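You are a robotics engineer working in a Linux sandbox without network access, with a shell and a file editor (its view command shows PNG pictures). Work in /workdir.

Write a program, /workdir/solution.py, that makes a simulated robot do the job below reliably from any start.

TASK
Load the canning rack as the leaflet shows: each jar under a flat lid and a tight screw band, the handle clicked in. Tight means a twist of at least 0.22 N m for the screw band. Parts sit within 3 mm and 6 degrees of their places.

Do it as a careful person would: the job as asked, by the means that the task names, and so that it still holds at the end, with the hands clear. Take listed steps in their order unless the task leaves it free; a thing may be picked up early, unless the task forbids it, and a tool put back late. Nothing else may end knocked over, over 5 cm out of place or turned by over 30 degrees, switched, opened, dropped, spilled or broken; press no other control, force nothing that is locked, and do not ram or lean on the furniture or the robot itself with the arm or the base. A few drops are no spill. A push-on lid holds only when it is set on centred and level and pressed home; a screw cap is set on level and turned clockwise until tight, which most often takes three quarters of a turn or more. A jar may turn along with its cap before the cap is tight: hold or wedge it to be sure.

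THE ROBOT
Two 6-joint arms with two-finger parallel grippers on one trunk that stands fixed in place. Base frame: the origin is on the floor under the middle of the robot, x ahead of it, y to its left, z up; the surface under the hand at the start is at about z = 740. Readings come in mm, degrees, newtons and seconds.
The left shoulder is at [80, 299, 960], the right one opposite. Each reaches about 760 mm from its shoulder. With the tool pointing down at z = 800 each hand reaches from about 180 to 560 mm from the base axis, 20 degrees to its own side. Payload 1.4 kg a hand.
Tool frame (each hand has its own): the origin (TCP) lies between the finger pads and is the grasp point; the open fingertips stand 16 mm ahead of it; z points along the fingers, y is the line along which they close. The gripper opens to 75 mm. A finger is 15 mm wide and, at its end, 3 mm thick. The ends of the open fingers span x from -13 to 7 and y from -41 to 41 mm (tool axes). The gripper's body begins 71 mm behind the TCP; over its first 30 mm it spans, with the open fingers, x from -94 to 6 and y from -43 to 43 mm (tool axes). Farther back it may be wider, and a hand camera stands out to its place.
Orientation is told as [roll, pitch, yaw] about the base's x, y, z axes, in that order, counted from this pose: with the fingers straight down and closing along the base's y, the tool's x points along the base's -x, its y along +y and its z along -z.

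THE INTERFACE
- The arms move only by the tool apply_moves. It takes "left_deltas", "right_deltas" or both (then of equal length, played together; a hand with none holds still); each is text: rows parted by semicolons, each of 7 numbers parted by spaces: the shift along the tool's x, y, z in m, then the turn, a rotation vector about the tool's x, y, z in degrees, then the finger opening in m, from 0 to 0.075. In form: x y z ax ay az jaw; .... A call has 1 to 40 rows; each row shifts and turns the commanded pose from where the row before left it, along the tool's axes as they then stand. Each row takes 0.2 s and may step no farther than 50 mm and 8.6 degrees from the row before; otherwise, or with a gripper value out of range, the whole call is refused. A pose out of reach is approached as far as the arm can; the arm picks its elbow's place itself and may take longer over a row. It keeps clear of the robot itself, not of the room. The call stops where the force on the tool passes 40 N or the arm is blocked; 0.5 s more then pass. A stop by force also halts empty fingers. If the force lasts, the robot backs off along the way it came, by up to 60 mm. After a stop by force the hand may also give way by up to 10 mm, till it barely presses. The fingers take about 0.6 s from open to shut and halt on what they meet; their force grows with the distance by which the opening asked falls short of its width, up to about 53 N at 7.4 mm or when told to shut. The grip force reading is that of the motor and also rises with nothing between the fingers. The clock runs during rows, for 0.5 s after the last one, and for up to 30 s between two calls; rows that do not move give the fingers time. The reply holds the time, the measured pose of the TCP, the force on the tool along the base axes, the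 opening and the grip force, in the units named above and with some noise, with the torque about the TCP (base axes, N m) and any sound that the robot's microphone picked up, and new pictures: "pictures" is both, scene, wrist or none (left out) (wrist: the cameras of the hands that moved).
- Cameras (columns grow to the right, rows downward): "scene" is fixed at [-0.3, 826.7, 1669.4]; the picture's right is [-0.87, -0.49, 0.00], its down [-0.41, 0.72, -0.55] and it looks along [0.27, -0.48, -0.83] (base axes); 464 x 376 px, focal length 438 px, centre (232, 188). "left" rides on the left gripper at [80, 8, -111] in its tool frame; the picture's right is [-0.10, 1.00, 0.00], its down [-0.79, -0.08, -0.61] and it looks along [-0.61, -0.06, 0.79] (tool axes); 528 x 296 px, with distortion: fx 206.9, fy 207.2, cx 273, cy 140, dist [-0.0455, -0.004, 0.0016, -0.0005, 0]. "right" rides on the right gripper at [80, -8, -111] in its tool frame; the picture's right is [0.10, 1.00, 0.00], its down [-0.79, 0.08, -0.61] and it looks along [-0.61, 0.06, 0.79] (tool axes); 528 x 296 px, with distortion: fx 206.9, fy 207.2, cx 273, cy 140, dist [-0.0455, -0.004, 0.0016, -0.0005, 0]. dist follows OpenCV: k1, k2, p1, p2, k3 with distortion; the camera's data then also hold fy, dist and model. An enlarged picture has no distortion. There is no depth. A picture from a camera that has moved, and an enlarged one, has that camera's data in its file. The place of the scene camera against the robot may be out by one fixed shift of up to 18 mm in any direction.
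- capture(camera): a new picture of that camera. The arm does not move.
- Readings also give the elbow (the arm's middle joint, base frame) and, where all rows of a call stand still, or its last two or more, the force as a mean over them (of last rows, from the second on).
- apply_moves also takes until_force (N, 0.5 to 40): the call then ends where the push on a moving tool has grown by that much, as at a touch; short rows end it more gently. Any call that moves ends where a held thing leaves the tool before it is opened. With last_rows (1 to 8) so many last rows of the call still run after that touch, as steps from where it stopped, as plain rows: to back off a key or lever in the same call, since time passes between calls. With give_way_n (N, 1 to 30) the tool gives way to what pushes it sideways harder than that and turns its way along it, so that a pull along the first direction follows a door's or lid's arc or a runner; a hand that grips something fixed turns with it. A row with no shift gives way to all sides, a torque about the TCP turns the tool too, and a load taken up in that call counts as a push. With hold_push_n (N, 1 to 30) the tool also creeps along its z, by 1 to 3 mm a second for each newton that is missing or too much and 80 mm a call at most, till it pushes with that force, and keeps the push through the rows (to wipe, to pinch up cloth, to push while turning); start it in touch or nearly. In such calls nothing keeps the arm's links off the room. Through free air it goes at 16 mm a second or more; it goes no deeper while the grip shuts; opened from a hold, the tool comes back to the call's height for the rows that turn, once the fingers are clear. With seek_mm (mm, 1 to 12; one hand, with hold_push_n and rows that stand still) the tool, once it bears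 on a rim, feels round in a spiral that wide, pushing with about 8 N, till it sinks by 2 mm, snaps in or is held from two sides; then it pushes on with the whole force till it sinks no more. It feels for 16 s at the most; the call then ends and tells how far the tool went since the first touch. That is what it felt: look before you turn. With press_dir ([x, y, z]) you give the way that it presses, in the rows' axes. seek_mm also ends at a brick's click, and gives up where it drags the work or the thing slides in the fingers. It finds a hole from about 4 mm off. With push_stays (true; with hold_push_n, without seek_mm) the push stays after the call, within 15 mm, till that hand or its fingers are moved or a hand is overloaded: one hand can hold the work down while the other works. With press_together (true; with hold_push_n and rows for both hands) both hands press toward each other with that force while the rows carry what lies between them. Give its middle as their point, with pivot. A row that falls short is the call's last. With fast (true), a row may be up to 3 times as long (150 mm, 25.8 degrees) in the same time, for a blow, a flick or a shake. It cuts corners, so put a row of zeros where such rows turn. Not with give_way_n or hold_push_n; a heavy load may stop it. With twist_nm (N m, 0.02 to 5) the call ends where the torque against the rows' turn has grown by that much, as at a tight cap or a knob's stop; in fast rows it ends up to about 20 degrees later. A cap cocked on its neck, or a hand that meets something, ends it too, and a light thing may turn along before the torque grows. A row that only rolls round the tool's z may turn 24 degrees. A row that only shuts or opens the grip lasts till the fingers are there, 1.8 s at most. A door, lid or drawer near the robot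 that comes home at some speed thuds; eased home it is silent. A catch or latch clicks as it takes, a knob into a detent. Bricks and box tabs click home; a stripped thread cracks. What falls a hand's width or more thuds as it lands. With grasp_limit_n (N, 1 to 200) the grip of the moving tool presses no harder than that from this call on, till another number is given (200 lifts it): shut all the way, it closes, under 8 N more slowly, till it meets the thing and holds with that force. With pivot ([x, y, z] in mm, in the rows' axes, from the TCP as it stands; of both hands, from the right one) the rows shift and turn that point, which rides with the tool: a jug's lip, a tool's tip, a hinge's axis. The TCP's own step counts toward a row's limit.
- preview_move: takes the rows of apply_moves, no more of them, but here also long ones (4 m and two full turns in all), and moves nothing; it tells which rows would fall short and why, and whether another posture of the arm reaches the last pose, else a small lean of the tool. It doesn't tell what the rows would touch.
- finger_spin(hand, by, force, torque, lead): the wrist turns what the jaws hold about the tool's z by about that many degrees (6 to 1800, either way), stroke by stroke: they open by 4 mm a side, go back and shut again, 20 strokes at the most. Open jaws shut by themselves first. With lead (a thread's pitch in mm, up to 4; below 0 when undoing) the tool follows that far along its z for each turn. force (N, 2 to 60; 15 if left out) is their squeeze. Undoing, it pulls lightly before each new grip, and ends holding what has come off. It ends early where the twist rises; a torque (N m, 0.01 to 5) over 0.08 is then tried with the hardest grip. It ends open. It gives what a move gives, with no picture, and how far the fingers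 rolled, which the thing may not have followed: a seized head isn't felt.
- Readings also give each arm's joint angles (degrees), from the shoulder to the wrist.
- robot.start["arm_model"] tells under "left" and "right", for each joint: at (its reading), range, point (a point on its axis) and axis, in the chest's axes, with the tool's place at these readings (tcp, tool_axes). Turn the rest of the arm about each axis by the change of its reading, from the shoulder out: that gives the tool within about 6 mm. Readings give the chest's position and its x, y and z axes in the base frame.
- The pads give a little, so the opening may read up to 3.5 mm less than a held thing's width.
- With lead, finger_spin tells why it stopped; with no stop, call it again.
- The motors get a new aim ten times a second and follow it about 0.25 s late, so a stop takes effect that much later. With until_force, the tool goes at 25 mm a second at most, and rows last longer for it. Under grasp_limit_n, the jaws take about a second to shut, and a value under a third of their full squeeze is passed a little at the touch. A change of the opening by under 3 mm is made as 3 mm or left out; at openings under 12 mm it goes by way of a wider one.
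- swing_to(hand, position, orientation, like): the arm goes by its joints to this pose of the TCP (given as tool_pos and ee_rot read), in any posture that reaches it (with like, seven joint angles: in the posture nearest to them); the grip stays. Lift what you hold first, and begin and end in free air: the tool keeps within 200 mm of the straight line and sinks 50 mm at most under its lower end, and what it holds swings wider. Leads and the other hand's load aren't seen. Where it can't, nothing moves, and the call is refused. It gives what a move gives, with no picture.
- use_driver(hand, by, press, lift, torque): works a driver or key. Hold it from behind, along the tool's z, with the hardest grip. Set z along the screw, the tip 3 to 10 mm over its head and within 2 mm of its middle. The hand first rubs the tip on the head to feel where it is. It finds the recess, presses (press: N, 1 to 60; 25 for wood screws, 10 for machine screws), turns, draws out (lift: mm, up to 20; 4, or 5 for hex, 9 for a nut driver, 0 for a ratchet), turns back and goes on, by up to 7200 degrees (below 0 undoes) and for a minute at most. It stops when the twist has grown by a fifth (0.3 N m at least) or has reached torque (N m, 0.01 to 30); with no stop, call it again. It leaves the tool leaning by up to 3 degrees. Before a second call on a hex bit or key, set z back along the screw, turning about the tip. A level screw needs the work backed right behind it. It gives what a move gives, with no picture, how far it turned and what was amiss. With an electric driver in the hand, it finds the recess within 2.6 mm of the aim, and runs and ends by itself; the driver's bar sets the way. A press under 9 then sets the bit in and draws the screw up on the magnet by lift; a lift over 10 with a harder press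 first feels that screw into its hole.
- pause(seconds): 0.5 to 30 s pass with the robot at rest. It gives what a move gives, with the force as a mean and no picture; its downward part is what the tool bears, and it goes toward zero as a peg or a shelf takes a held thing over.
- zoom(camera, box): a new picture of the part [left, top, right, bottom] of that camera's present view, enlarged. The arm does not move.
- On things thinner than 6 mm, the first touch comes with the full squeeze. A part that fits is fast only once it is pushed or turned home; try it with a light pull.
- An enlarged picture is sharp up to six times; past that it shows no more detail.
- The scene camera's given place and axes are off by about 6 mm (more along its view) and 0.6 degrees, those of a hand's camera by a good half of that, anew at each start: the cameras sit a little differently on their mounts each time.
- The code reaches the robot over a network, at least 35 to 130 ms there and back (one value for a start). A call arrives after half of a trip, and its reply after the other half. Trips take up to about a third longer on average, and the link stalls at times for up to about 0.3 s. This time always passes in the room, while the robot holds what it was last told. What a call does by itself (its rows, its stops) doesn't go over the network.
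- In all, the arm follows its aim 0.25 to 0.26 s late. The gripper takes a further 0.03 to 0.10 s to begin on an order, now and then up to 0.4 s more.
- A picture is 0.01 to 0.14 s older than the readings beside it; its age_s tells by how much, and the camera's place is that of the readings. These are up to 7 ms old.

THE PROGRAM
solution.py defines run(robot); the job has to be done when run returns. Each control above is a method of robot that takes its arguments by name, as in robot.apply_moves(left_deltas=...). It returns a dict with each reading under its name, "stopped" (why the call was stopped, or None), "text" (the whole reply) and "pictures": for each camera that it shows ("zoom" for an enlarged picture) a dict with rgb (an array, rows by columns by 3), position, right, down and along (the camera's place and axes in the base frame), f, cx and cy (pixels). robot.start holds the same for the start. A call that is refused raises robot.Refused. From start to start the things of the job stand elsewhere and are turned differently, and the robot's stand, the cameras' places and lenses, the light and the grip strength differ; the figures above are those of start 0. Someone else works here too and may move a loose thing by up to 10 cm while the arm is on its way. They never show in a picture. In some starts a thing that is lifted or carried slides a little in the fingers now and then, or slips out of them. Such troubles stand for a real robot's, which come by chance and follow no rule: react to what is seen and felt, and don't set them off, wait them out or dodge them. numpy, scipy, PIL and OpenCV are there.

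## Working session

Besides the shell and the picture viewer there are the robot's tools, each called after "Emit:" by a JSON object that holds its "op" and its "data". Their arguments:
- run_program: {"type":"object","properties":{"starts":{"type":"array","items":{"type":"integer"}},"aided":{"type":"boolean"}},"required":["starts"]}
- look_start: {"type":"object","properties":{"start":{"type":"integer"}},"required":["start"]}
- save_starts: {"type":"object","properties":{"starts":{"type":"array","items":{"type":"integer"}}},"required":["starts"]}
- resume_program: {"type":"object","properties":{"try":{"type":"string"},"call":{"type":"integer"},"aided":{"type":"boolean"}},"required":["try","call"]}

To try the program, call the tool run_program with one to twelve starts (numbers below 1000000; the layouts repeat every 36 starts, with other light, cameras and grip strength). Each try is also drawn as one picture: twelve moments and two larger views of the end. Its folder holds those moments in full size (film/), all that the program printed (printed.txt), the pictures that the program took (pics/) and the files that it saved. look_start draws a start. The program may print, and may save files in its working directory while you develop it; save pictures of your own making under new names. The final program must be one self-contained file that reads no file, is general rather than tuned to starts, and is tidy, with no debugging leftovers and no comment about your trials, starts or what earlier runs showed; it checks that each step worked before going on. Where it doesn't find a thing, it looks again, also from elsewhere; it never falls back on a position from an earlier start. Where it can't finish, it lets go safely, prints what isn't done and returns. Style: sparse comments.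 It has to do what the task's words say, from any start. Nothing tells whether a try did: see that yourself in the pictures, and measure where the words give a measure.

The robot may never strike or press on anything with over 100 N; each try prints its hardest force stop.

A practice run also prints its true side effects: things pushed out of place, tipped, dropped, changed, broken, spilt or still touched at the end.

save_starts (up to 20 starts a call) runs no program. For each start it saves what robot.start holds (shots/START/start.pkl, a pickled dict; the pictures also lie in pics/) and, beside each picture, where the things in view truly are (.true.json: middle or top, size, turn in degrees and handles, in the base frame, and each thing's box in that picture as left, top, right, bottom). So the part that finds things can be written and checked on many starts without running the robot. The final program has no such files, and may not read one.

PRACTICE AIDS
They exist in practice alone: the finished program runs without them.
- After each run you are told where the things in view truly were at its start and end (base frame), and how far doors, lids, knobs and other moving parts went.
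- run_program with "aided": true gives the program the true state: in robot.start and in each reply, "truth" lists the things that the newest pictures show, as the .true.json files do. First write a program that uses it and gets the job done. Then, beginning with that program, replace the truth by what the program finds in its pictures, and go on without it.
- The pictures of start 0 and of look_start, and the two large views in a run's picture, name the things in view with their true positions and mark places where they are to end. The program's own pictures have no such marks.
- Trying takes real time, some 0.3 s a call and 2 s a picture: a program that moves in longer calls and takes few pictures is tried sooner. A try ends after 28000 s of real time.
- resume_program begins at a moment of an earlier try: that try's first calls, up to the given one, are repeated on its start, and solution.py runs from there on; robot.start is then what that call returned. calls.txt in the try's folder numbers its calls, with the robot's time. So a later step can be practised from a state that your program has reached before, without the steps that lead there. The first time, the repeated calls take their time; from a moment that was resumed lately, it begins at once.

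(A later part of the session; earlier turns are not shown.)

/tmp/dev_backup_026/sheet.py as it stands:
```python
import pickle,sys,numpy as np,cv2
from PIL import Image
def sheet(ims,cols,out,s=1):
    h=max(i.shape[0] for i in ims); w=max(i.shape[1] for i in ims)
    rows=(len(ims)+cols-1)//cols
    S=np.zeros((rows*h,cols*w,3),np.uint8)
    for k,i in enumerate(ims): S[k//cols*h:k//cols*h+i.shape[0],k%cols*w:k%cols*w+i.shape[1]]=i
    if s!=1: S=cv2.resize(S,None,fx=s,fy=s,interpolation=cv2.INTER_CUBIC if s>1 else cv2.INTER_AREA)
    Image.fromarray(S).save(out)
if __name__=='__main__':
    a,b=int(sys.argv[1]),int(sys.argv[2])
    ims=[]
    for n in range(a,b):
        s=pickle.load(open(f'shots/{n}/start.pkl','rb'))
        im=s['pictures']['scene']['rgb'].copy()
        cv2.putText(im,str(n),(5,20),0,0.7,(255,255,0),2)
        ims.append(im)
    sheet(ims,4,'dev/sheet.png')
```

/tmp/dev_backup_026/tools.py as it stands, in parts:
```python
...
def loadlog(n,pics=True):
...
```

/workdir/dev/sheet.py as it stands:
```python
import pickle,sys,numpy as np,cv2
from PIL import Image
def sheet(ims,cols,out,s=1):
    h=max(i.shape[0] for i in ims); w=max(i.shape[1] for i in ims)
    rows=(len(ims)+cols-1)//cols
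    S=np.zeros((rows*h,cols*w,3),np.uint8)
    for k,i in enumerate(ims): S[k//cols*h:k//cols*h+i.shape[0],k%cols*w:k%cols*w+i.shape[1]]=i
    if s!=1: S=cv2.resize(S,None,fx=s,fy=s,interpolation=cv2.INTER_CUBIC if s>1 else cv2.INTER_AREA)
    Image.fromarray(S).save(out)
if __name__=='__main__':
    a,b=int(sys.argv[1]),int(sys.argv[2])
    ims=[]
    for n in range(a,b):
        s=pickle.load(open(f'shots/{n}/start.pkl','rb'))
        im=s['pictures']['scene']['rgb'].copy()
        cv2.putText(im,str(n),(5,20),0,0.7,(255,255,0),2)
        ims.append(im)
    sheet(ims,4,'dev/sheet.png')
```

View /workdir/runs/027_start3/film.png

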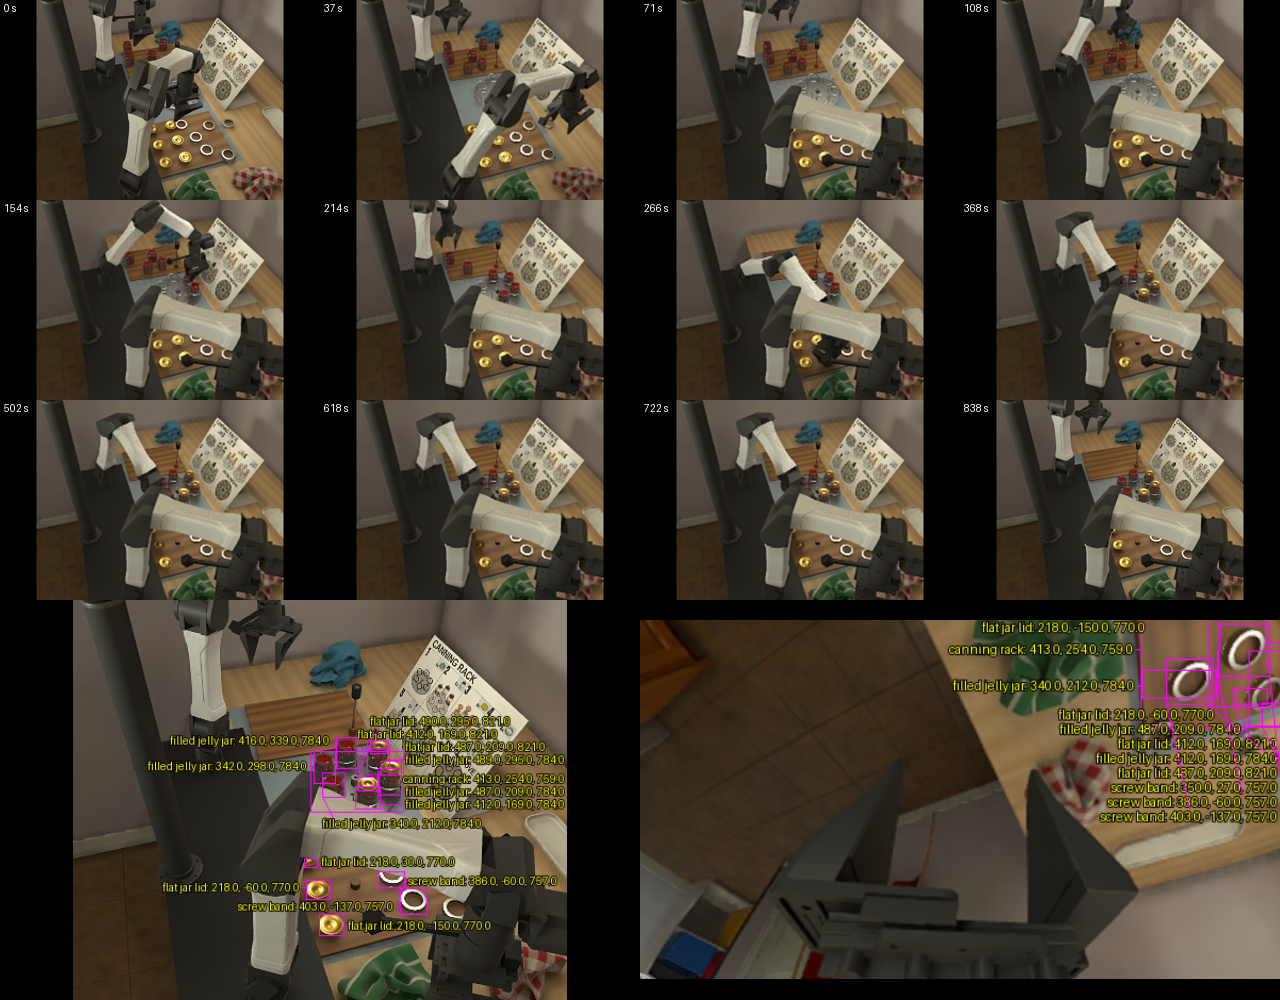

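```bash
cd /workdir/runs; grep -vE "travel" 027_start16/notes.txt | awk '/TROUBLE the lying/{c++} c<2' | sed -n '/TROUBLE the left arm/,$p' | cut -c1-230 | head -90
```

```text
247 331s TROUBLE the left arm stopped: stopped in row 4 (left hand): the held thing left the tool; the commanded pose is now the measured one
253 337s scan ((jar [392.2 407.7 824.0] 0.85))
256 340s scan ((jar [392.2 407.7 824.0] 0.85))
259 344s scan ((jar [392.2 407.7 824.0] 0.85))
262 347s scan ((jar [390.3 409.9 824.0] 0.85))
265 350s scan ((jar [390.3 409.9 824.0] 0.85))
268 353s scan ((jar [390.3 409.9 824.0] 0.85) (handle [594.3 390.6 911.0] 0.91))
268 353s == 1 (1 0 0 0 1 1)
   identify jar [392.4 406.4 825.0] [2.1 -3.4 1.0] share 0.89/0.5 lean [0.00 0.00 0.00]
271 357s pick left jar [392.4 406.4 825.0] (0.00 18.40 10)
273 360s at [0.17 0.07 0.15] 112.97
274 362s width 54.60
278 367s hold [-3.7 0.0 -13.9] [-2.9 -0.1 -12.9] 0.90 [0.33 -0.56 -0.01]
279 367s track 10 [0.1 1.9 -0.2] 746.05
286 376s over ring [2.3 -0.1 9.0]
287 378s in ring [-0.6 0.6 -12.3]
288 380s down [-0.89 -0.12 -0.45]
   identify jar [516.4 281.3 820.6] [0.11 0.44 0.52] share 1.00/0.5 lean [0.00 0.00 0.00]
291 384s == 3 (1 1 0 0 1 1)
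294 387s scan ((lying [366.0 682.8 773.0] 0.80))
297 391s lying 0.69 [363.0 684.8 773.0] 84.00
297 391s lying grip -3.00 [11.0 -12.2 83.5] False
303 400s width 55.10
304 402s lay down 10 [367.6 473.8 779.9]
314 423s lying 0.75 [371.4 479.4 778.0] 300.00
314 423s lying grip -37.00 [46.7 -27.0 112.7] True
320 434s width 55.30
325 445s put down jar [385.9 398.0 824.0] [-1.0 0.3 -4.9]
   identify jar [387.1 395.4 824.8] [2.2 -2.9 0.8] share 0.91/0.5 lean [0.00 0.00 0.00]
331 453s pick left jar [387.1 395.4 824.8] (0.00 16.83 10)
334 458s at [0.76 0.53 -0.23] 114.99
335 459s width 54.60
339 464s hold [-3.0 -0.0 -14.4] [-1.5 0.1 -8.7] 0.89 [-0.45 -0.33 0.00]
340 464s track 9 [0.2 -2.2 0.2] 746.50
343 469s over ring [0.2 -0.0 8.6]
344 471s in ring [-0.5 -0.4 -11.5]
345 473s down [-0.49 0.81 0.17]
   identify jar [442.7 151.9 821.6] [0.26 0.62 1.06] share 1.00/0.5 lean [-0.00 0.00 0.00]
348 476s == 2 (1 1 0 1 1 1)
351 480s scan ()
354 483s scan ()
357 486s scan ()
360 490s scan ()
363 493s scan ()
366 497s scan ()
369 500s scan ()
372 504s scan ()
375 507s scan ()
376 507s scan ()
377 507s scan ()
380 511s scan ()
381 511s scan ()
382 511s scan ()
385 514s scan ()
386 514s scan ()
387 514s scan ()
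390 518s scan ()
391 518s scan ()
392 518s scan ()
395 522s scan ()
396 522s scan ()
397 522s scan ()
400 526s scan ()
401 526s scan ()
402 526s scan ()
405 530s scan ()
406 530s scan ()
407 530s scan ()
410 534s scan ()
411 534s scan ()
412 534s scan ()
415 539s scan ()
418 542s scan ((lying [607.9 -335.4 773.0] 0.55))
421 545s lying 0.44 [603.9 -335.4 773.0] 309.00
421 545s TROUBLE the lying jar is out of reach
423 548s == 2 (1 1 0 1 1 1)
426 551s lying 0.44 [599.9 -331.4 773.0] 129.00
```

View /workdir/runs/027_start16/film.png

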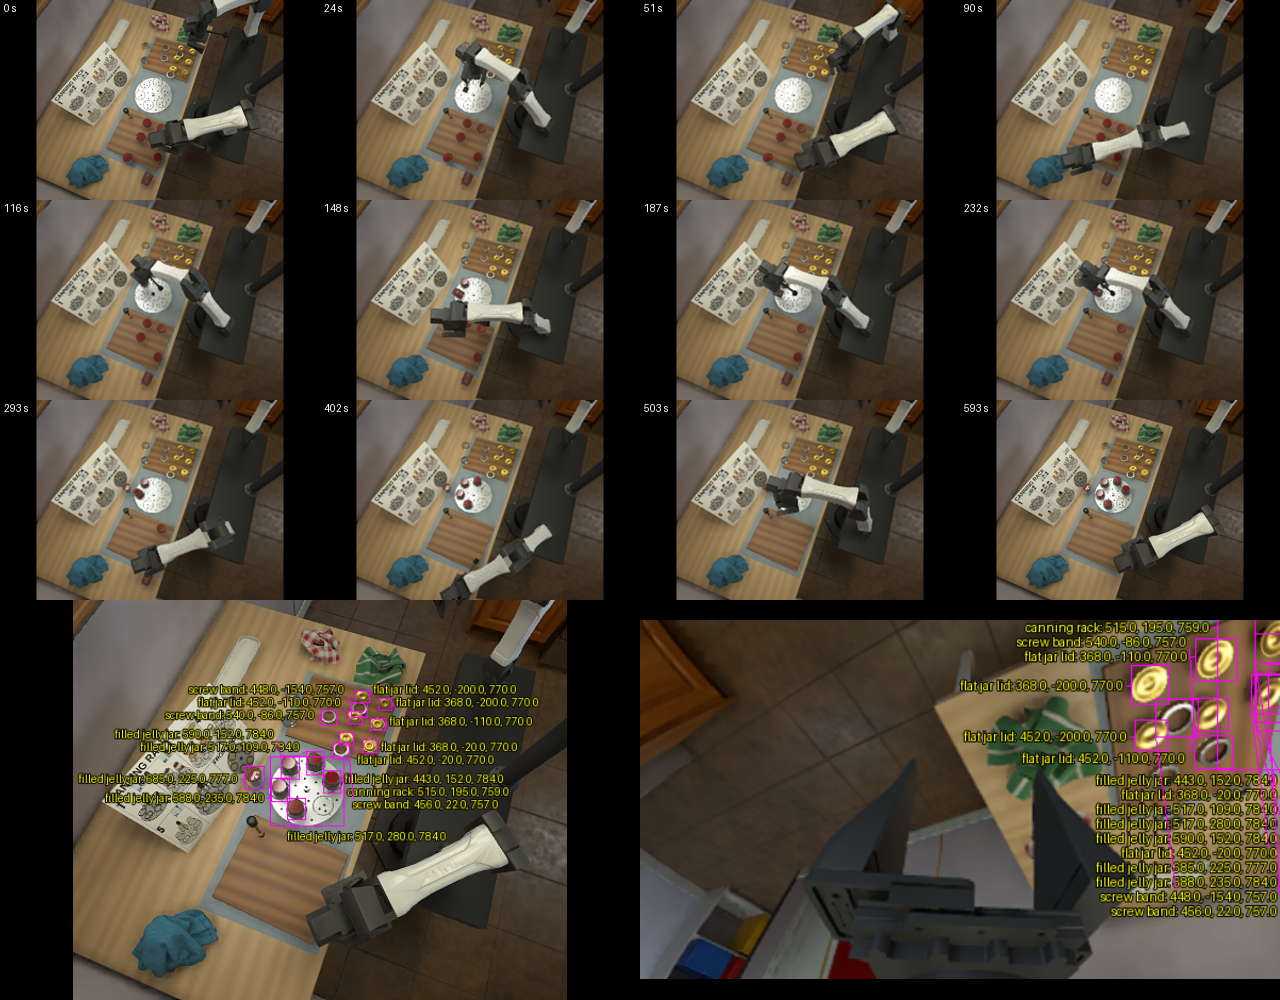

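```bash
cd /workdir/runs; grep -vE "travel|scan|cal " 027_start16/notes.txt | awk '/^248 /{exit} {print}' | cut -c1-200 | head -120
```

```text
55 65s track 24 [-0.01 -0.16 -0.10] 746.73
73 88s == 5 (0 0 0 0 0 0)
   identify jar [502.7 616.0 823.5] [-1.9 -1.1 -0.5] share 0.91/0.5 lean [0.00 -0.00 0.00]
76 91s pick left jar [502.7 616.0 823.5] (15.00 35.50 25)
79 96s at [1.6 0.4 1.7] 69.32
80 97s width 54.20
84 105s hold [-7.6 0.0 -10.8] [-7.9 -0.1 -10.0] 0.97 [-0.44 0.33 -0.00]
85 105s track 14 [-0.87 0.55 0.07] 746.24
91 114s over ring [1.5 -0.4 9.8]
92 116s in ring [-0.0 0.3 -9.5]
93 118s down [0.11 -0.59 0.57]
   identify jar [589.2 152.2 821.0] [0.23 0.02 0.81] share 0.95/0.5 lean [-0.00 -0.00 0.00]
96 121s == 0 (0 0 0 0 0 1)
   identify jar [479.8 486.5 823.7] [-3.1 -0.8 -0.3] share 0.96/0.5 lean [0.00 -0.00 0.00]
99 126s pick left jar [479.8 486.5 823.7] (10.00 23.88 20)
101 130s at [-0.7 0.5 1.7] 93.03
102 131s width 54.60
106 138s TROUBLE the jar has slipped out
127 162s == 0 (0 0 0 0 0 1)
   identify jar [475.6 395.0 824.4] [-0.3 -2.1 0.4] share 0.96/0.5 lean [0.00 -0.00 0.00]
130 165s pick left jar [475.6 395.0 824.4] (10.00 13.14 20)
132 169s at [-0.37 0.04 0.58] 103.60
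133 170s width 54.60
137 175s hold [-7.3 -0.0 -12.1] [-6.9 -0.3 -10.7] 0.98 [0.63 -0.80 0.02]
138 175s track 11 [0.24 0.58 -0.10] 745.61
151 193s over ring [8.3 -4.4 52.8]
152 197s in ring [28.4 -6.1 53.0]
156 201s hold [-6.9 -0.3 -10.7] [-7.9 0.1 -11.1] 0.96 [0.6 5.3 -0.0]
157 201s track 11 [1.5 0.8 -0.0] 746.39
165 213s over ring [21.6 -4.1 53.9]
166 217s in ring [52.9 -5.8 53.7]
170 221s hold [-7.9 0.1 -11.1] [10.6 2.7 -14.4] 0.27 [0.70 -0.03 -0.00]
171 221s track 11 [-2.5 -0.6 -0.1] 746.04
179 233s over ring [43.8 -6.9 54.7]
180 237s in ring [67.6 -8.5 52.9]
184 242s hold [-7.9 0.1 -11.1] [-4.5 -0.6 -21.2] 0.34 [-0.1 -5.5 0.1]
185 242s track 11 [0.51 0.09 0.02] 745.90
188 247s over ring [0.2 -0.4 6.3]
189 249s in ring [6.4 -0.8 -6.3]
193 252s hold [-7.9 0.1 -11.1] [3.2 2.7 -30.3] 0.34 [-2.5 -3.8 -0.1]
194 252s track 11 [0.92 0.10 0.08] 747.06
201 262s over ring [0.2 -0.4 9.6]
202 264s in ring [4.1 -1.4 -7.7]
203 266s down [9.9 -0.6 11.2]
   identify jar [587.6 241.9 829.6] [-2.3 3.9 8.6] share 0.27/0.85 lean [-0.00 -0.00 0.00]
209 273s track 19 [-0.0 -1.6 0.1] 746.39
   identify band [598.5 239.0 832.5] [8.6 2.5 4.1] share 0.67/0.85 lean [1.1 19.7 1.3]
   identify lid [597.1 239.5 824.1] [7.3 3.0 1.5] share 0.55/0.85 lean [-2.1 4.5 0.0]
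   identify jar [593.8 243.0 819.0] [4.0 6.5 -1.4] share 0.22/0.85 lean [0.00 0.00 0.00]
   identify band [591.5 226.4 838.0] [1.7 -10.1 9.6] share 0.45/0.85 lean [5.6 15.9 0.4]
   identify lid [594.2 231.2 827.2] [4.4 -5.3 4.6] share 0.61/0.85 lean [5.8 6.7 0.0]
   identify jar [600.7 246.2 806.1] [10.9 9.7 -14.2] share 0.31/0.85 lean [-0.00 0.00 0.00]
   identify band [591.8 242.6 826.8] [2.0 6.1 -1.5] share 0.45/0.85 lean [-0.56 -0.80 0.00]
   identify lid [598.1 242.5 824.6] [8.3 6.0 2.0] share 0.63/0.85 lean [-7.8 6.8 0.5]
   identify jar [601.5 233.4 827.5] [11.7 -3.1 7.1] share 0.38/0.5 lean [-0.00 -0.00 0.00]
218 286s review 0 1 ()
218 286s == 4 (1 0 0 0 0 1)
   identify jar [345.6 556.0 824.4] [-3.6 -1.2 0.4] share 1.00/0.5 lean [0.00 0.00 0.00]
221 294s pick left jar [345.6 556.0 824.4] (0.00 41.65 10)
223 297s at [1.22 0.18 0.14] 102.47
224 299s width 54.60
228 305s hold [-2.8 0.0 -14.2] [-1.5 0.1 -11.4] 0.92 [-1.33 -1.34 -0.01]
229 305s track 10 [-0.32 -0.17 0.06] 746.58
233 311s over ring [-0.2 0.4 6.2]
234 313s in ring [-0.3 -0.5 -18.0]
235 315s down [-0.36 -0.38 -0.59]
   identify jar [516.6 109.7 821.0] [0.91 0.73 0.38] share 0.98/0.5 lean [0.00 0.00 0.00]
238 318s == 1 (1 0 0 0 1 1)
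   identify jar [385.9 398.0 824.9] [0.46 -1.48 0.93] share 0.87/0.5 lean [0.00 0.00 0.00]
241 322s pick left jar [385.9 398.0 824.9] (0.00 16.99 10)
243 325s at [1.44 -0.13 1.27] 115.11
244 327s width 54.90
246 !! apply_moves stopped in row 4 (left hand): the held thing left the tool; the commanded pose is now the measured one ['stopped in row 4 (left hand): the held thing left the tool; the commanded po
247 331s TROUBLE the left arm stopped: stopped in row 4 (left hand): the held thing left the tool; the commanded pose is now the measured one
268 353s == 1 (1 0 0 0 1 1)
   identify jar [392.4 406.4 825.0] [2.1 -3.4 1.0] share 0.89/0.5 lean [0.00 0.00 0.00]
271 357s pick left jar [392.4 406.4 825.0] (0.00 18.40 10)
273 360s at [0.17 0.07 0.15] 112.97
274 362s width 54.60
278 367s hold [-3.7 0.0 -13.9] [-2.9 -0.1 -12.9] 0.90 [0.33 -0.56 -0.01]
279 367s track 10 [0.1 1.9 -0.2] 746.05
286 376s over ring [2.3 -0.1 9.0]
287 378s in ring [-0.6 0.6 -12.3]
288 380s down [-0.89 -0.12 -0.45]
   identify jar [516.4 281.3 820.6] [0.11 0.44 0.52] share 1.00/0.5 lean [0.00 0.00 0.00]
291 384s == 3 (1 1 0 0 1 1)
297 391s lying 0.69 [363.0 684.8 773.0] 84.00
297 391s lying grip -3.00 [11.0 -12.2 83.5] False
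303 400s width 55.10
304 402s lay down 10 [367.6 473.8 779.9]
314 423s lying 0.75 [371.4 479.4 778.0] 300.00
314 423s lying grip -37.00 [46.7 -27.0 112.7] True
320 434s width 55.30
325 445s put down jar [385.9 398.0 824.0] [-1.0 0.3 -4.9]
   identify jar [387.1 395.4 824.8] [2.2 -2.9 0.8] share 0.91/0.5 lean [0.00 0.00 0.00]
331 453s pick left jar [387.1 395.4 824.8] (0.00 16.83 10)
334 458s at [0.76 0.53 -0.23] 114.99
335 459s width 54.60
339 464s hold [-3.0 -0.0 -14.4] [-1.5 0.1 -8.7] 0.89 [-0.45 -0.33 0.00]
340 464s track 9 [0.2 -2.2 0.2] 746.50
343 469s over ring [0.2 -0.0 8.6]
344 471s in ring [-0.5 -0.4 -11.5]
345 473s down [-0.49 0.81 0.17]
   identify jar [442.7 151.9 821.6] [0.26 0.62 1.06] share 1.00/0.5 lean [-0.00 0.00 0.00]
348 476s == 2 (1 1 0 1 1 1)
421 545s lying 0.44 [603.9 -335.4 773.0] 309.00
421 545s TROUBLE the lying jar is out of reach
423 548s == 2 (1 1 0 1 1 1)
426 551s lying 0.44 [599.9 -331.4 773.0] 129.00
426 551s TROUBLE the lying jar is out of reach
428 554s == 2 (1 1 0 1 1 1)
431 556s lying 0.45 [603.9 -336.4 773.0] 309.00
431 556s TROUBLE the lying jar is out of reach
433 559s == 2 (1 1 0 1 1 1)
436 562s lying 0.44 [603.9 -337.4 773.0] 309.00
436 562s TROUBLE the lying jar is out of reach
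438 564s == 2 (1 1 0 1 1 1)
441 567s lying 0.44 [603.9 -337.4 773.0] 309.00
441 567s TROUBLE the lying jar is out of reach
443 570s == 2 (1 1 0 1 1 1)
```

```bash
cd /workdir/dev; python3 - <<'E'
from tools import *
import glob,re
for run,s in [(27,16),(27,17),(27,3),(27,4),(26,16),(26,17),(24,12),(27,12)]:
    try: L=loadlog((run,s),False)
    except Exception as e: print(run,s,e); continue
    prev=None; t0=None
    for n,name,kw,r in L:
        if 'left_grip_width' not in r: continue
        w=r['left_grip_width']
        if name=='apply_moves' and 'left_deltas' in kw:
            jaw=float(kw['left_deltas'].split(';')[-1].split()[-1])
        else: jaw=None if prev is None else prev[1]
        if prev and prev[1] and jaw==0: t0=r['clock']
        if (r.get('stopped') and 'left the tool' in r['stopped']) or (prev and prev[1]==0 and jaw==0 and prev[0]>40 and w<prev[0]-4):
            print(run,s,n,name,'rows',len(kw.get('left_deltas','').split(';')),'since grip %.1f'%(r['clock']-t0),'w',prev[0],w,r['left_tool_pos'],'from',prev[2],[l for l in r['text'].splitlines() if 'heard' in l or 'sound' in l],str(r.get('stopped'))[:40])
        prev=(w,jaw,r['left_tool_pos'])
E
cat pl.py | head -30
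```

```text
27 16 104 apply_moves rows 18 since grip 5.9 w 54.6 45.1 [568.3, 232.7, 910.0] from [479.6, 489.8, 847.3] [] None
27 16 246 apply_moves rows 10 since grip 3.2 w 54.9 0.0 [413.9, 385.2, 924.4] from [388.7, 400.6, 845.9] [] stopped in row 4 (left hand): the held t
27 17 138 apply_moves rows 4 since grip 1.8 w 55.2 16.4 [412.6, 479.7, 849.8] from [408.5, 477.9, 807.8] [] stopped in row 4 (left hand): the held t
27 3 75 apply_moves rows 21 since grip 3.2 w 55.0 0.0 [429.7, 639.0, 986.3] from [456.8, 663.3, 849.5] [] stopped in row 4 (left hand): the held t
27 4 287 apply_moves rows 1 since grip 23.7 w 62.9 46.5 [478.0, 247.8, 827.4] from [475.4, 245.1, 827.3] [] stopped in row 1 (left hand): the held t
26 16 59 apply_moves rows 27 since grip 3.5 w 54.2 0.0 [471.6, 600.1, 1007.4] from [502.1, 621.9, 851.9] [] stopped in row 4 (left hand): the held t
26 17 54 apply_moves rows 26 since grip 2.6 w 55.6 0.0 [384.0, 710.2, 868.5] from [380.6, 707.6, 842.5] [] stopped in row 1 (left hand): the held t
24 12 232 apply_moves rows 5 since grip 2.0 w 54.6 0.0 [511.8, 423.9, 854.0] from [506.4, 423.2, 810.1] [] stopped in row 5 (left hand): the held t
from tools import *
# pl.py run[:start] cols scale [from to] : wrist/zoom pictures of a log, labelled with call numbers
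a=sys.argv[1].split(':'); L=loadlog((int(a[0]),int(a[1])) if len(a)>1 else int(a[0]))
sel=sys.argv[4:]
def want(n):
    if not sel: return True
    for s in sel:
        if '-' in s:
            x,y=s.split('-')
            if int(x)<=n<=int(y): return True
        elif int(s)==n: return True
ims=[]
for n,name,kw,r in L[1:]:
    for c,p in r['pictures'].items():
        if (c!='scene' or sel) and want(n):
            im=rgb(p)['rgb'].copy(); cv2.putText(im,str(n),(4,16),0,.55,(0,255,255),2); ims.append(im)
show(ims[:30],int(sys.argv[2]),float(sys.argv[3]))
```

```bash
cd /workdir/runs; grep -vE "travel|scan|cal " 027_start17/notes.txt | sed -n '/pick left handle/,$p' | cut -c1-200 | awk '/TROUBLE/{c++} c<1 || !/land /' | head -90
```

```text
780 1043s pick left handle [516.6 509.2 911.7] (15.00 24.62 25)
782 1046s at [-0.5 1.1 3.6] 66.69
783 1047s width 26.00
787 1053s track 4 [0.4 -1.6 -0.2] 747.56
788 1053s socket [-0.46 0.08 0.00]
791 1055s rod 25.41 [-0.15 -0.32 -0.00] 0.95 True
799 1066s land [0.00 0.00 0.00] [0.1 -0.3 -1.7] -11.00
800 1067s push 8 [-11.5 0.4 -22.1] False
810 1080s land [0.00 0.00 0.00] [0.77 0.08 -0.28] 0.06
817 1089s land [-2.2 0.0 0.0] [-2.0 -0.4 -0.3] 0.31
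822 1096s land [2.2 0.0 0.0] [2.1 0.0 -2.6] -13.36
823 1097s push 8 [-9.8 -0.9 -25.7] False
832 1109s land [0.0 -2.2 0.0] [-1.2 -1.3 -3.3] -15.46
833 1111s push 8 [-26.5 -2.3 -29.6] False
840 1120s land [0.0 2.2 0.0] [-1.6 0.8 -3.2] -18.14
841 1122s push 8 [-41.3 0.6 -34.6] False
852 1136s land [-4.4 0.0 0.0] [-9.4 0.7 -4.9] -20.22
853 1138s push 8 [-53.1 0.2 -40.9] False
864 1152s land [4.4 0.0 0.0] [0.5 4.6 -2.6] -10.84
865 1154s push 8 [-43.4 4.4 -31.7] False
873 1165s land [-2.2 -2.2 0.0] [-2.7 -2.5 -2.2] -16.75
874 1166s push 8 [-50.3 5.8 -36.9] False
883 1178s land [-2.2 2.2 0.0] [-5.0 3.7 -5.6] -21.78
884 1180s push 8 [-61.6 7.9 -44.5] False
893 1192s land [2.2 -2.2 0.0] [0.2 -1.9 -4.1] -17.00
894 1193s push 8 [-51.8 3.7 -43.3] False
903 1206s land [2.2 2.2 0.0] [-0.8 2.4 -4.9] -19.32
904 1207s push 8 [-62.3 8.3 -46.5] False
913 1219s land [-4.4 -2.2 0.0] [-8.2 -2.1 -6.8] -20.66
914 1221s push 8 [-65.9 4.9 -47.9] False
921 1230s land [-4.4 2.2 0.0] [-7.6 2.7 -5.8] -22.05
922 1232s push 8 [-67.7 6.2 -48.5] False
933 1247s land [4.4 -2.2 0.0] [1.7 -1.6 -4.8] -18.61
934 1248s push 8 [-52.2 4.0 -45.6] False
940 1257s land [4.4 2.2 0.0] [1.5 3.2 -5.1] -20.86
941 1258s push 8 [-61.1 6.2 -47.9] False
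952 1273s land [-6.6 0.0 0.0] [-10.1 -0.8 -4.5] -19.72
953 1274s push 8 [-69.0 4.8 -46.5] False
961 1286s land [6.6 0.0 0.0] [3.7 2.2 -5.8] -20.09
962 1287s push 8 [-53.0 7.2 -45.3] False
972 1300s land [-6.6 -2.2 0.0] [-8.5 -2.3 -4.9] -17.73
973 1302s push 8 [-63.0 4.5 -45.4] False
982 1314s land [-6.6 2.2 0.0] [-9.9 1.1 -5.0] -20.17
983 1315s push 8 [-67.8 5.5 -46.1] False
993 1329s land [6.6 -2.2 0.0] [3.5 -2.0 -5.7] -19.29
994 1330s push 8 [-52.9 4.0 -46.9] False
1003 1343s land [6.6 2.2 0.0] [3.5 2.3 -5.6] -21.04
1004 1344s push 8 [-63.1 7.7 -48.3] False
1006 1347s TROUBLE the handle does not go into its socket
1008 1349s == 5 (5 5 5 5 5 5)
1011 1351s track 5 [-0.26 0.43 -0.10] 745.51
1012 1351s socket [-0.60 0.42 0.00]
1015 1354s rod 25.41 [-1.6 1.6 -0.0] 0.21 True
1024 1366s push 8 [-60.0 1.8 -42.7] False
1036 1382s push 8 [-60.4 3.9 -42.9] False
1047 1397s push 8 [-61.5 2.3 -40.7] False
1055 1408s push 8 [-61.1 3.9 -42.3] False
1065 1422s push 8 [-61.3 1.1 -42.6] False
1077 1438s push 8 [-65.6 4.2 -45.7] False
1086 1451s push 8 [-65.5 3.1 -43.3] False
1097 1466s push 8 [-58.5 5.1 -45.8] False
1104 1476s push 8 [-62.7 0.7 -43.3] False
1111 1486s push 8 [-64.4 2.7 -44.8] False
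1120 1498s push 8 [-61.7 2.5 -46.1] False
1131 1514s push 8 [-62.0 4.3 -47.2] False
1139 1525s push 8 [-64.4 0.9 -44.6] False
1150 1540s push 8 [-67.8 3.5 -47.4] False
1158 1551s push 8 [-62.4 2.3 -47.7] False
1170 1567s push 8 [-67.2 5.7 -50.5] False
1182 1584s push 8 [-68.6 3.7 -47.2] False
1194 1600s push 8 [-57.7 3.6 -49.0] False
1206 1616s push 8 [-63.8 2.0 -47.5] False
1218 1632s push 8 [-71.0 2.9 -49.7] False
1230 1648s push 8 [-61.8 2.1 -50.7] False
1237 1659s push 8 [-60.8 3.2 -51.9] False
1239 1662s TROUBLE the handle does not go into its socket
1241 1664s == 5 (5 5 5 5 5 5)
1244 1666s track 5 [0.34 -0.22 -0.02] 746.12
1245 1666s socket [-0.40 0.58 0.00]
1248 1669s rod 25.41 [10.3 7.6 0.0] 0.32 True
1258 1682s push 8 [-63.9 3.3 -44.0] False
1270 1698s push 8 [-61.7 4.9 -42.7] False
1278 1709s push 8 [-66.1 4.7 -43.8] False
1286 1721s push 8 [-59.0 5.6 -43.8] False
1296 1735s push 8 [-60.6 4.7 -43.6] False
1308 1751s push 8 [-60.7 6.3 -43.8] False
1318 1764s push 8 [-63.1 6.3 -40.9] False
1330 1781s push 8 [-59.4 6.1 -43.1] False
1340 1794s push 8 [-68.6 5.3 -45.5] False
1347 1805s push 8 [-65.0 6.2 -45.2] False
```

```bash
cd /workdir/runs; grep -vE "travel|scan|cal |wedge|stroke|regrip|before|band height" 027_start18/notes.txt | tail -120 | cut -c1-220
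```

```text
   identify band [615.4 253.0 829.2] [4.0 -1.2 -1.5] share 0.95/0.5 lean [-0.02 -0.27 0.00]
   identify band [616.1 252.2 827.3] [0.68 -0.85 -0.31] share 0.96/0.5 lean [0.03 -0.43 0.00]
   identify band [617.1 253.9 823.3] [1.0 1.8 -2.4] share 0.67/0.5 lean [-2.4 1.4 0.0]
473 !! apply_moves None ["left hand out of reach, approached as far as the arm can: row 1 (row 1: the arm can't take that pose from this posture; short by 0.0 mm and 3.0 degrees)"]
   identify band [618.0 253.1 824.2] [0.95 -0.86 0.90] share 0.97/0.5 lean [-0.09 -0.36 0.00]
   identify band [616.5 255.3 824.4] [-1.5 2.2 0.2] share 0.99/0.5 lean [-0.23 0.22 0.00]
503 661s tight ([-0.3 2.0 -1.0] 0.32) (jar (616 256 784 85 0) band (502 65 757 0 0) rel -85.00 rack (532 245 759 6 0))
503 661s == 5 (5 3 3 3 3 3)
   identify band [527.4 -39.8 763.4] [-8.2 -1.4 2.4] share 1.00/0.5 lean [-0.55 0.24 0.00]
506 665s pick left band [527.4 -39.8 763.4] (21.66 -35.43 30)
508 667s at [-0.71 -0.84 1.06] 64.99
509 669s width 53.80
513 674s hold [-1.0 0.0 8.0] [-1.4 -0.2 8.0] 1.02 [-0.30 -0.21 -0.00]
   identify lid [584.5 174.1 821.7] [1.26 -1.11 -0.95] share 1.00/0.5 lean [-0.64 -0.77 0.00]
513 674s target lid [1.26 -1.11 -0.95] 1.00 (584 177 821 -141 0)
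516 678s hook 0.00 29.84 [-1.6 0.9 -2.9] 49.86
517 680s   drawn [-3.2 -0.3 -3.0]
518 681s   level [-6.1 -0.3 -5.4]
519 681s hold [-1.4 -0.2 8.0] [-1.6 -0.2 8.1] 0.99 [-0.6 -2.0 0.0]
520 681s   depth 5.35 2.08 (jar (580 177 785 -29 2) band (579 177 824 -50 2) rel -21.00 rack (532 245 759 6 0))
   identify band [580.4 175.0 829.1] [2.0 -0.4 -1.3] share 0.97/0.5 lean [-0.10 -0.17 0.00]
   identify band [580.6 173.7 827.0] [0.21 -1.27 -0.27] share 0.96/0.5 lean [-0.16 -0.19 0.00]
   identify band [580.7 173.5 825.4] [0.08 -0.23 0.20] share 0.99/0.5 lean [-0.13 -0.14 0.00]
   identify band [580.6 174.0 823.9] [-0.10 0.57 -0.32] share 0.98/0.5 lean [-0.18 -0.19 0.00]
   identify band [580.8 173.6 824.0] [0.25 -0.46 0.04] share 0.98/0.5 lean [-0.12 -0.11 0.00]
   identify band [583.7 175.1 824.3] [2.9 1.5 0.4] share 1.00/0.5 lean [-0.25 -0.13 0.00]
577 767s tight ([0.47 -0.16 -1.10] 0.28) (jar (584 176 784 136 0) band (584 176 818 110 0) rel -26.00 rack (532 245 759 6 0))
577 767s == 1 (5 3 3 3 3 5)
   identify band [501.1 62.4 763.3] [-6.4 -3.4 2.3] share 0.97/0.5 lean [-0.48 -0.00 0.00]
580 770s pick left band [501.1 62.4 763.3] (17.25 -12.62 25)
582 773s at [-0.40 0.07 1.13] 87.57
583 775s width 53.80
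587 780s hold [-0.8 0.0 7.9] [-0.4 -0.1 7.5] 0.76 [0.11 -0.07 -0.00]
   identify lid [568.3 321.6 821.4] [2.2 0.2 -1.3] share 1.00/0.5 lean [-0.35 -0.50 0.00]
587 780s target lid [2.2 0.2 -1.3] 0.61 (567 323 821 -139 0)
591 786s hook 0.00 24.72 [0.2 0.4 -1.7] 54.13
592 787s   drawn [-4.2 0.5 -1.8]
593 789s   level [-6.8 0.9 -4.6]
594 789s hold [-0.4 -0.1 7.5] [-0.3 -0.2 7.3] 0.96 [0.0 -2.8 -0.0]
595 789s   depth 4.43 2.81 (jar (563 323 785 7 3) band (561 323 824 15 3) rel 8.00 rack (532 245 759 6 0))
   identify band [564.5 323.3 829.0] [3.3 0.9 -2.0] share 1.00/0.5 lean [0.46 0.03 0.00]
   identify band [564.6 323.2 826.6] [0.11 -0.07 0.15] share 0.99/0.5 lean [0.54 -0.20 0.00]
   identify band [564.4 322.3 824.2] [-0.22 -0.89 -0.03] share 0.99/0.5 lean [0.49 -0.06 0.00]
   identify band [566.7 325.3 824.6] [2.3 3.0 0.4] share 0.99/0.5 lean [0.44 0.05 0.00]
   identify band [568.0 323.0 824.4] [1.3 -2.3 -0.1] share 1.00/0.5 lean [0.29 -0.03 0.00]
646 869s tight ([1.9 1.5 -1.0] 0.29) (jar (567 323 784 126 0) band (567 323 818 127 0) rel 1.00 rack (532 245 759 6 0))
646 869s == 4 (5 5 3 3 3 5)
   identify band [414.6 30.3 763.5] [-6.2 -3.1 2.5] share 0.97/0.5 lean [-0.66 -0.20 0.00]
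649 873s pick left band [414.6 30.3 763.5] (2.25 -21.46 10)
651 876s at [0.67 -0.99 1.29] 83.45
652 878s width 53.80
656 882s hold [1.1 0.0 7.0] [1.9 -0.2 5.3] 0.85 [0.34 0.57 0.00]
   identify lid [499.6 163.3 822.4] [0.8 -2.1 -0.3] share 0.99/0.5 lean [0.1 2.7 0.0]
656 882s target lid [0.8 -2.1 -0.3] 2.70 (500 166 821 164 0)
659 886s hook 0.00 10.44 [-1.0 -1.8 -2.2] 43.24
660 888s   drawn [-4.8 -0.4 -2.3]
661 890s   level [-8.4 0.7 -5.1]
662 890s hold [1.9 -0.2 5.3] [1.4 -0.2 6.0] 0.94 [-0.3 -2.8 -0.0]
663 890s   depth 5.70 2.80 (jar (495 168 785 134 3) band (493 168 824 -104 3) rel 122.00 rack (531 245 759 6 0))
   identify band [496.0 166.7 829.3] [3.6 0.4 -1.4] share 0.90/0.5 lean [0.13 -0.05 0.00]
   identify band [495.9 167.6 826.9] [-0.15 0.91 0.15] share 0.89/0.5 lean [0.19 0.06 0.00]
   identify band [495.9 166.0 824.4] [0.0 -1.6 -0.1] share 0.93/0.5 lean [0.20 -0.09 0.00]
   identify band [496.5 164.8 824.5] [0.65 -1.17 0.13] share 0.94/0.5 lean [0.09 0.02 0.00]
   identify band [497.9 166.6 823.4] [1.3 1.8 -1.1] share 0.85/0.5 lean [-0.92 0.26 0.00]
720 976s tight ([-0.9 1.2 -2.0] 0.96) (jar (499 169 784 -116 0) band (499 169 818 -2 0) rel 114.00 rack (531 245 759 6 0))
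720 976s == 2 (5 5 3 3 5 5)
   identify band [651.6 -208.8 762.4] [-0.03 0.57 1.42] share 0.98/0.5 lean [10.7 7.0 0.0]
   identify band [651.6 -208.5 762.0] [0.02 0.29 -0.46] share 0.98/0.5 lean [10.8 6.9 -0.0]
728 989s pick right band [651.6 -208.5 762.0] (52.61 -21.24 34)
731 993s at [0.54 0.35 -0.50] 57.51
732 994s width 55.10
737 1004s put down band [408.6 -9.0 764.0] [1.9 2.6 5.7]
   identify band [407.7 -7.0 764.1] [-2.9 -0.7 0.1] share 0.99/0.5 lean [-0.68 -0.29 0.00]
745 1017s pick left band [407.7 -7.0 764.1] (0.70 -41.15 10)
748 1021s at [-0.46 0.29 -0.42] 76.05
749 1022s width 53.80
753 1028s hold [-0.6 0.0 5.7] [0.4 -0.1 4.8] 0.85 [-1.31 0.47 -0.00]
   identify lid [481.5 312.3 823.2] [-0.24 0.66 0.60] share 0.98/0.5 lean [0.1 4.8 0.0]
753 1028s target lid [-0.24 0.66 0.60] 4.82 (480 314 822 -135 3)
753 1028s == 2 (5 5 2 3 5 5)
757 1035s put down band [409.6 -9.6 764.0] [0.89 0.49 0.68]
   identify lid [480.4 313.0 823.7] [-1.34 1.37 1.08] share 1.00/0.5 lean [0.0 2.9 0.0]
763 1042s lid off [-1.34 1.37 1.08] 2.94 (480 314 822 -135 3) (483 314 784 -164 0)
763 1042s == 2 (5 5 3 3 5 5)
   identify band [411.9 -12.4 763.5] [1.5 -3.3 -0.5] share 0.98/0.5 lean [-0.56 -0.08 0.00]
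766 1046s pick left band [411.9 -12.4 763.5] (0.00 -41.41 10)
768 1048s at [-0.86 -0.86 0.66] 73.07
769 1050s width 53.80
773 1055s hold [-0.5 0.0 6.3] [0.6 -0.1 5.2] 0.90 [-0.56 0.67 0.00]
   identify lid [481.0 312.3 823.4] [-0.75 0.71 0.70] share 0.97/0.5 lean [0.4 4.7 0.0]
773 1055s target lid [-0.75 0.71 0.70] 4.76 (480 314 822 -135 3)
773 1055s == 2 (5 5 2 3 5 5)
777 1062s put down band [409.6 -9.6 764.0] [0.24 -0.14 0.58]
   identify lid [480.8 313.0 823.5] [-0.88 1.46 0.89] share 1.00/0.5 lean [-0.1 2.5 0.0]
783 1069s lid off [-0.88 1.46 0.89] 2.50 (480 314 822 -135 3) (483 314 784 -164 0)
783 1069s == 2 (5 5 3 3 5 5)
   identify band [411.0 -10.3 763.3] [1.19 -0.53 -0.66] share 0.97/0.5 lean [-0.71 -0.26 0.00]
786 1073s pick left band [411.0 -10.3 763.3] (0.00 -41.52 10)
788 1076s at [-1.27 -0.32 0.32] 74.14
789 1077s width 53.80
793 1082s hold [-0.8 0.0 6.3] [0.0 -0.2 5.3] 0.82 [-0.25 0.50 0.00]
   identify lid [480.9 312.2 823.1] [-0.77 0.65 0.43] share 0.97/0.5 lean [0.0 4.6 0.0]
793 1082s target lid [-0.77 0.65 0.43] 4.61 (480 314 822 -135 3)
793 1082s == 2 (5 5 2 3 5 5)
797 1090s put down band [409.6 -9.6 764.0] [0.96 -0.05 0.17]
   identify lid [480.7 312.6 823.5] [-1.05 1.02 0.89] share 1.00/0.5 lean [-0.1 2.6 0.0]
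803 1096s lid off [-1.05 1.02 0.89] 2.65 (480 314 822 -135 3) (483 314 784 -164 0)
803 1096s == 2 (5 5 3 3 5 5)
   identify band [411.3 -10.6 763.3] [0.73 -0.95 -0.73] share 0.98/0.5 lean [-0.59 -0.19 0.00]
806 1100s pick left band [411.3 -10.6 763.3] (0.00 -41.46 10)
809 1105s at [0.81 -0.41 0.76] 73.68
810 1106s width 53.80
814 1111s hold [0.1 0.0 6.6] [1.4 -0.2 4.9] 0.88 [-0.96 0.51 0.00]
   identify lid [481.1 312.2 823.1] [-0.57 0.65 0.44] share 0.96/0.5 lean [-0.0 4.8 0.0]
814 1111s target lid [-0.57 0.65 0.44] 4.83 (480 314 822 -135 3)
814 1111s == 2 (5 5 2 3 5 5)
818 1118s put down band [409.6 -9.6 764.0] [-2.0 0.1 0.8]
   identify lid [480.6 312.7 823.6] [-1.14 1.10 0.95] share 0.99/0.5 lean [-0.1 3.0 0.0]
824 1125s lid off [-1.14 1.10 0.95] 2.97 (480 314 822 -135 3) (483 314 784 -164 0)
827 1130s end (5 5 3 3 5 5) False
```

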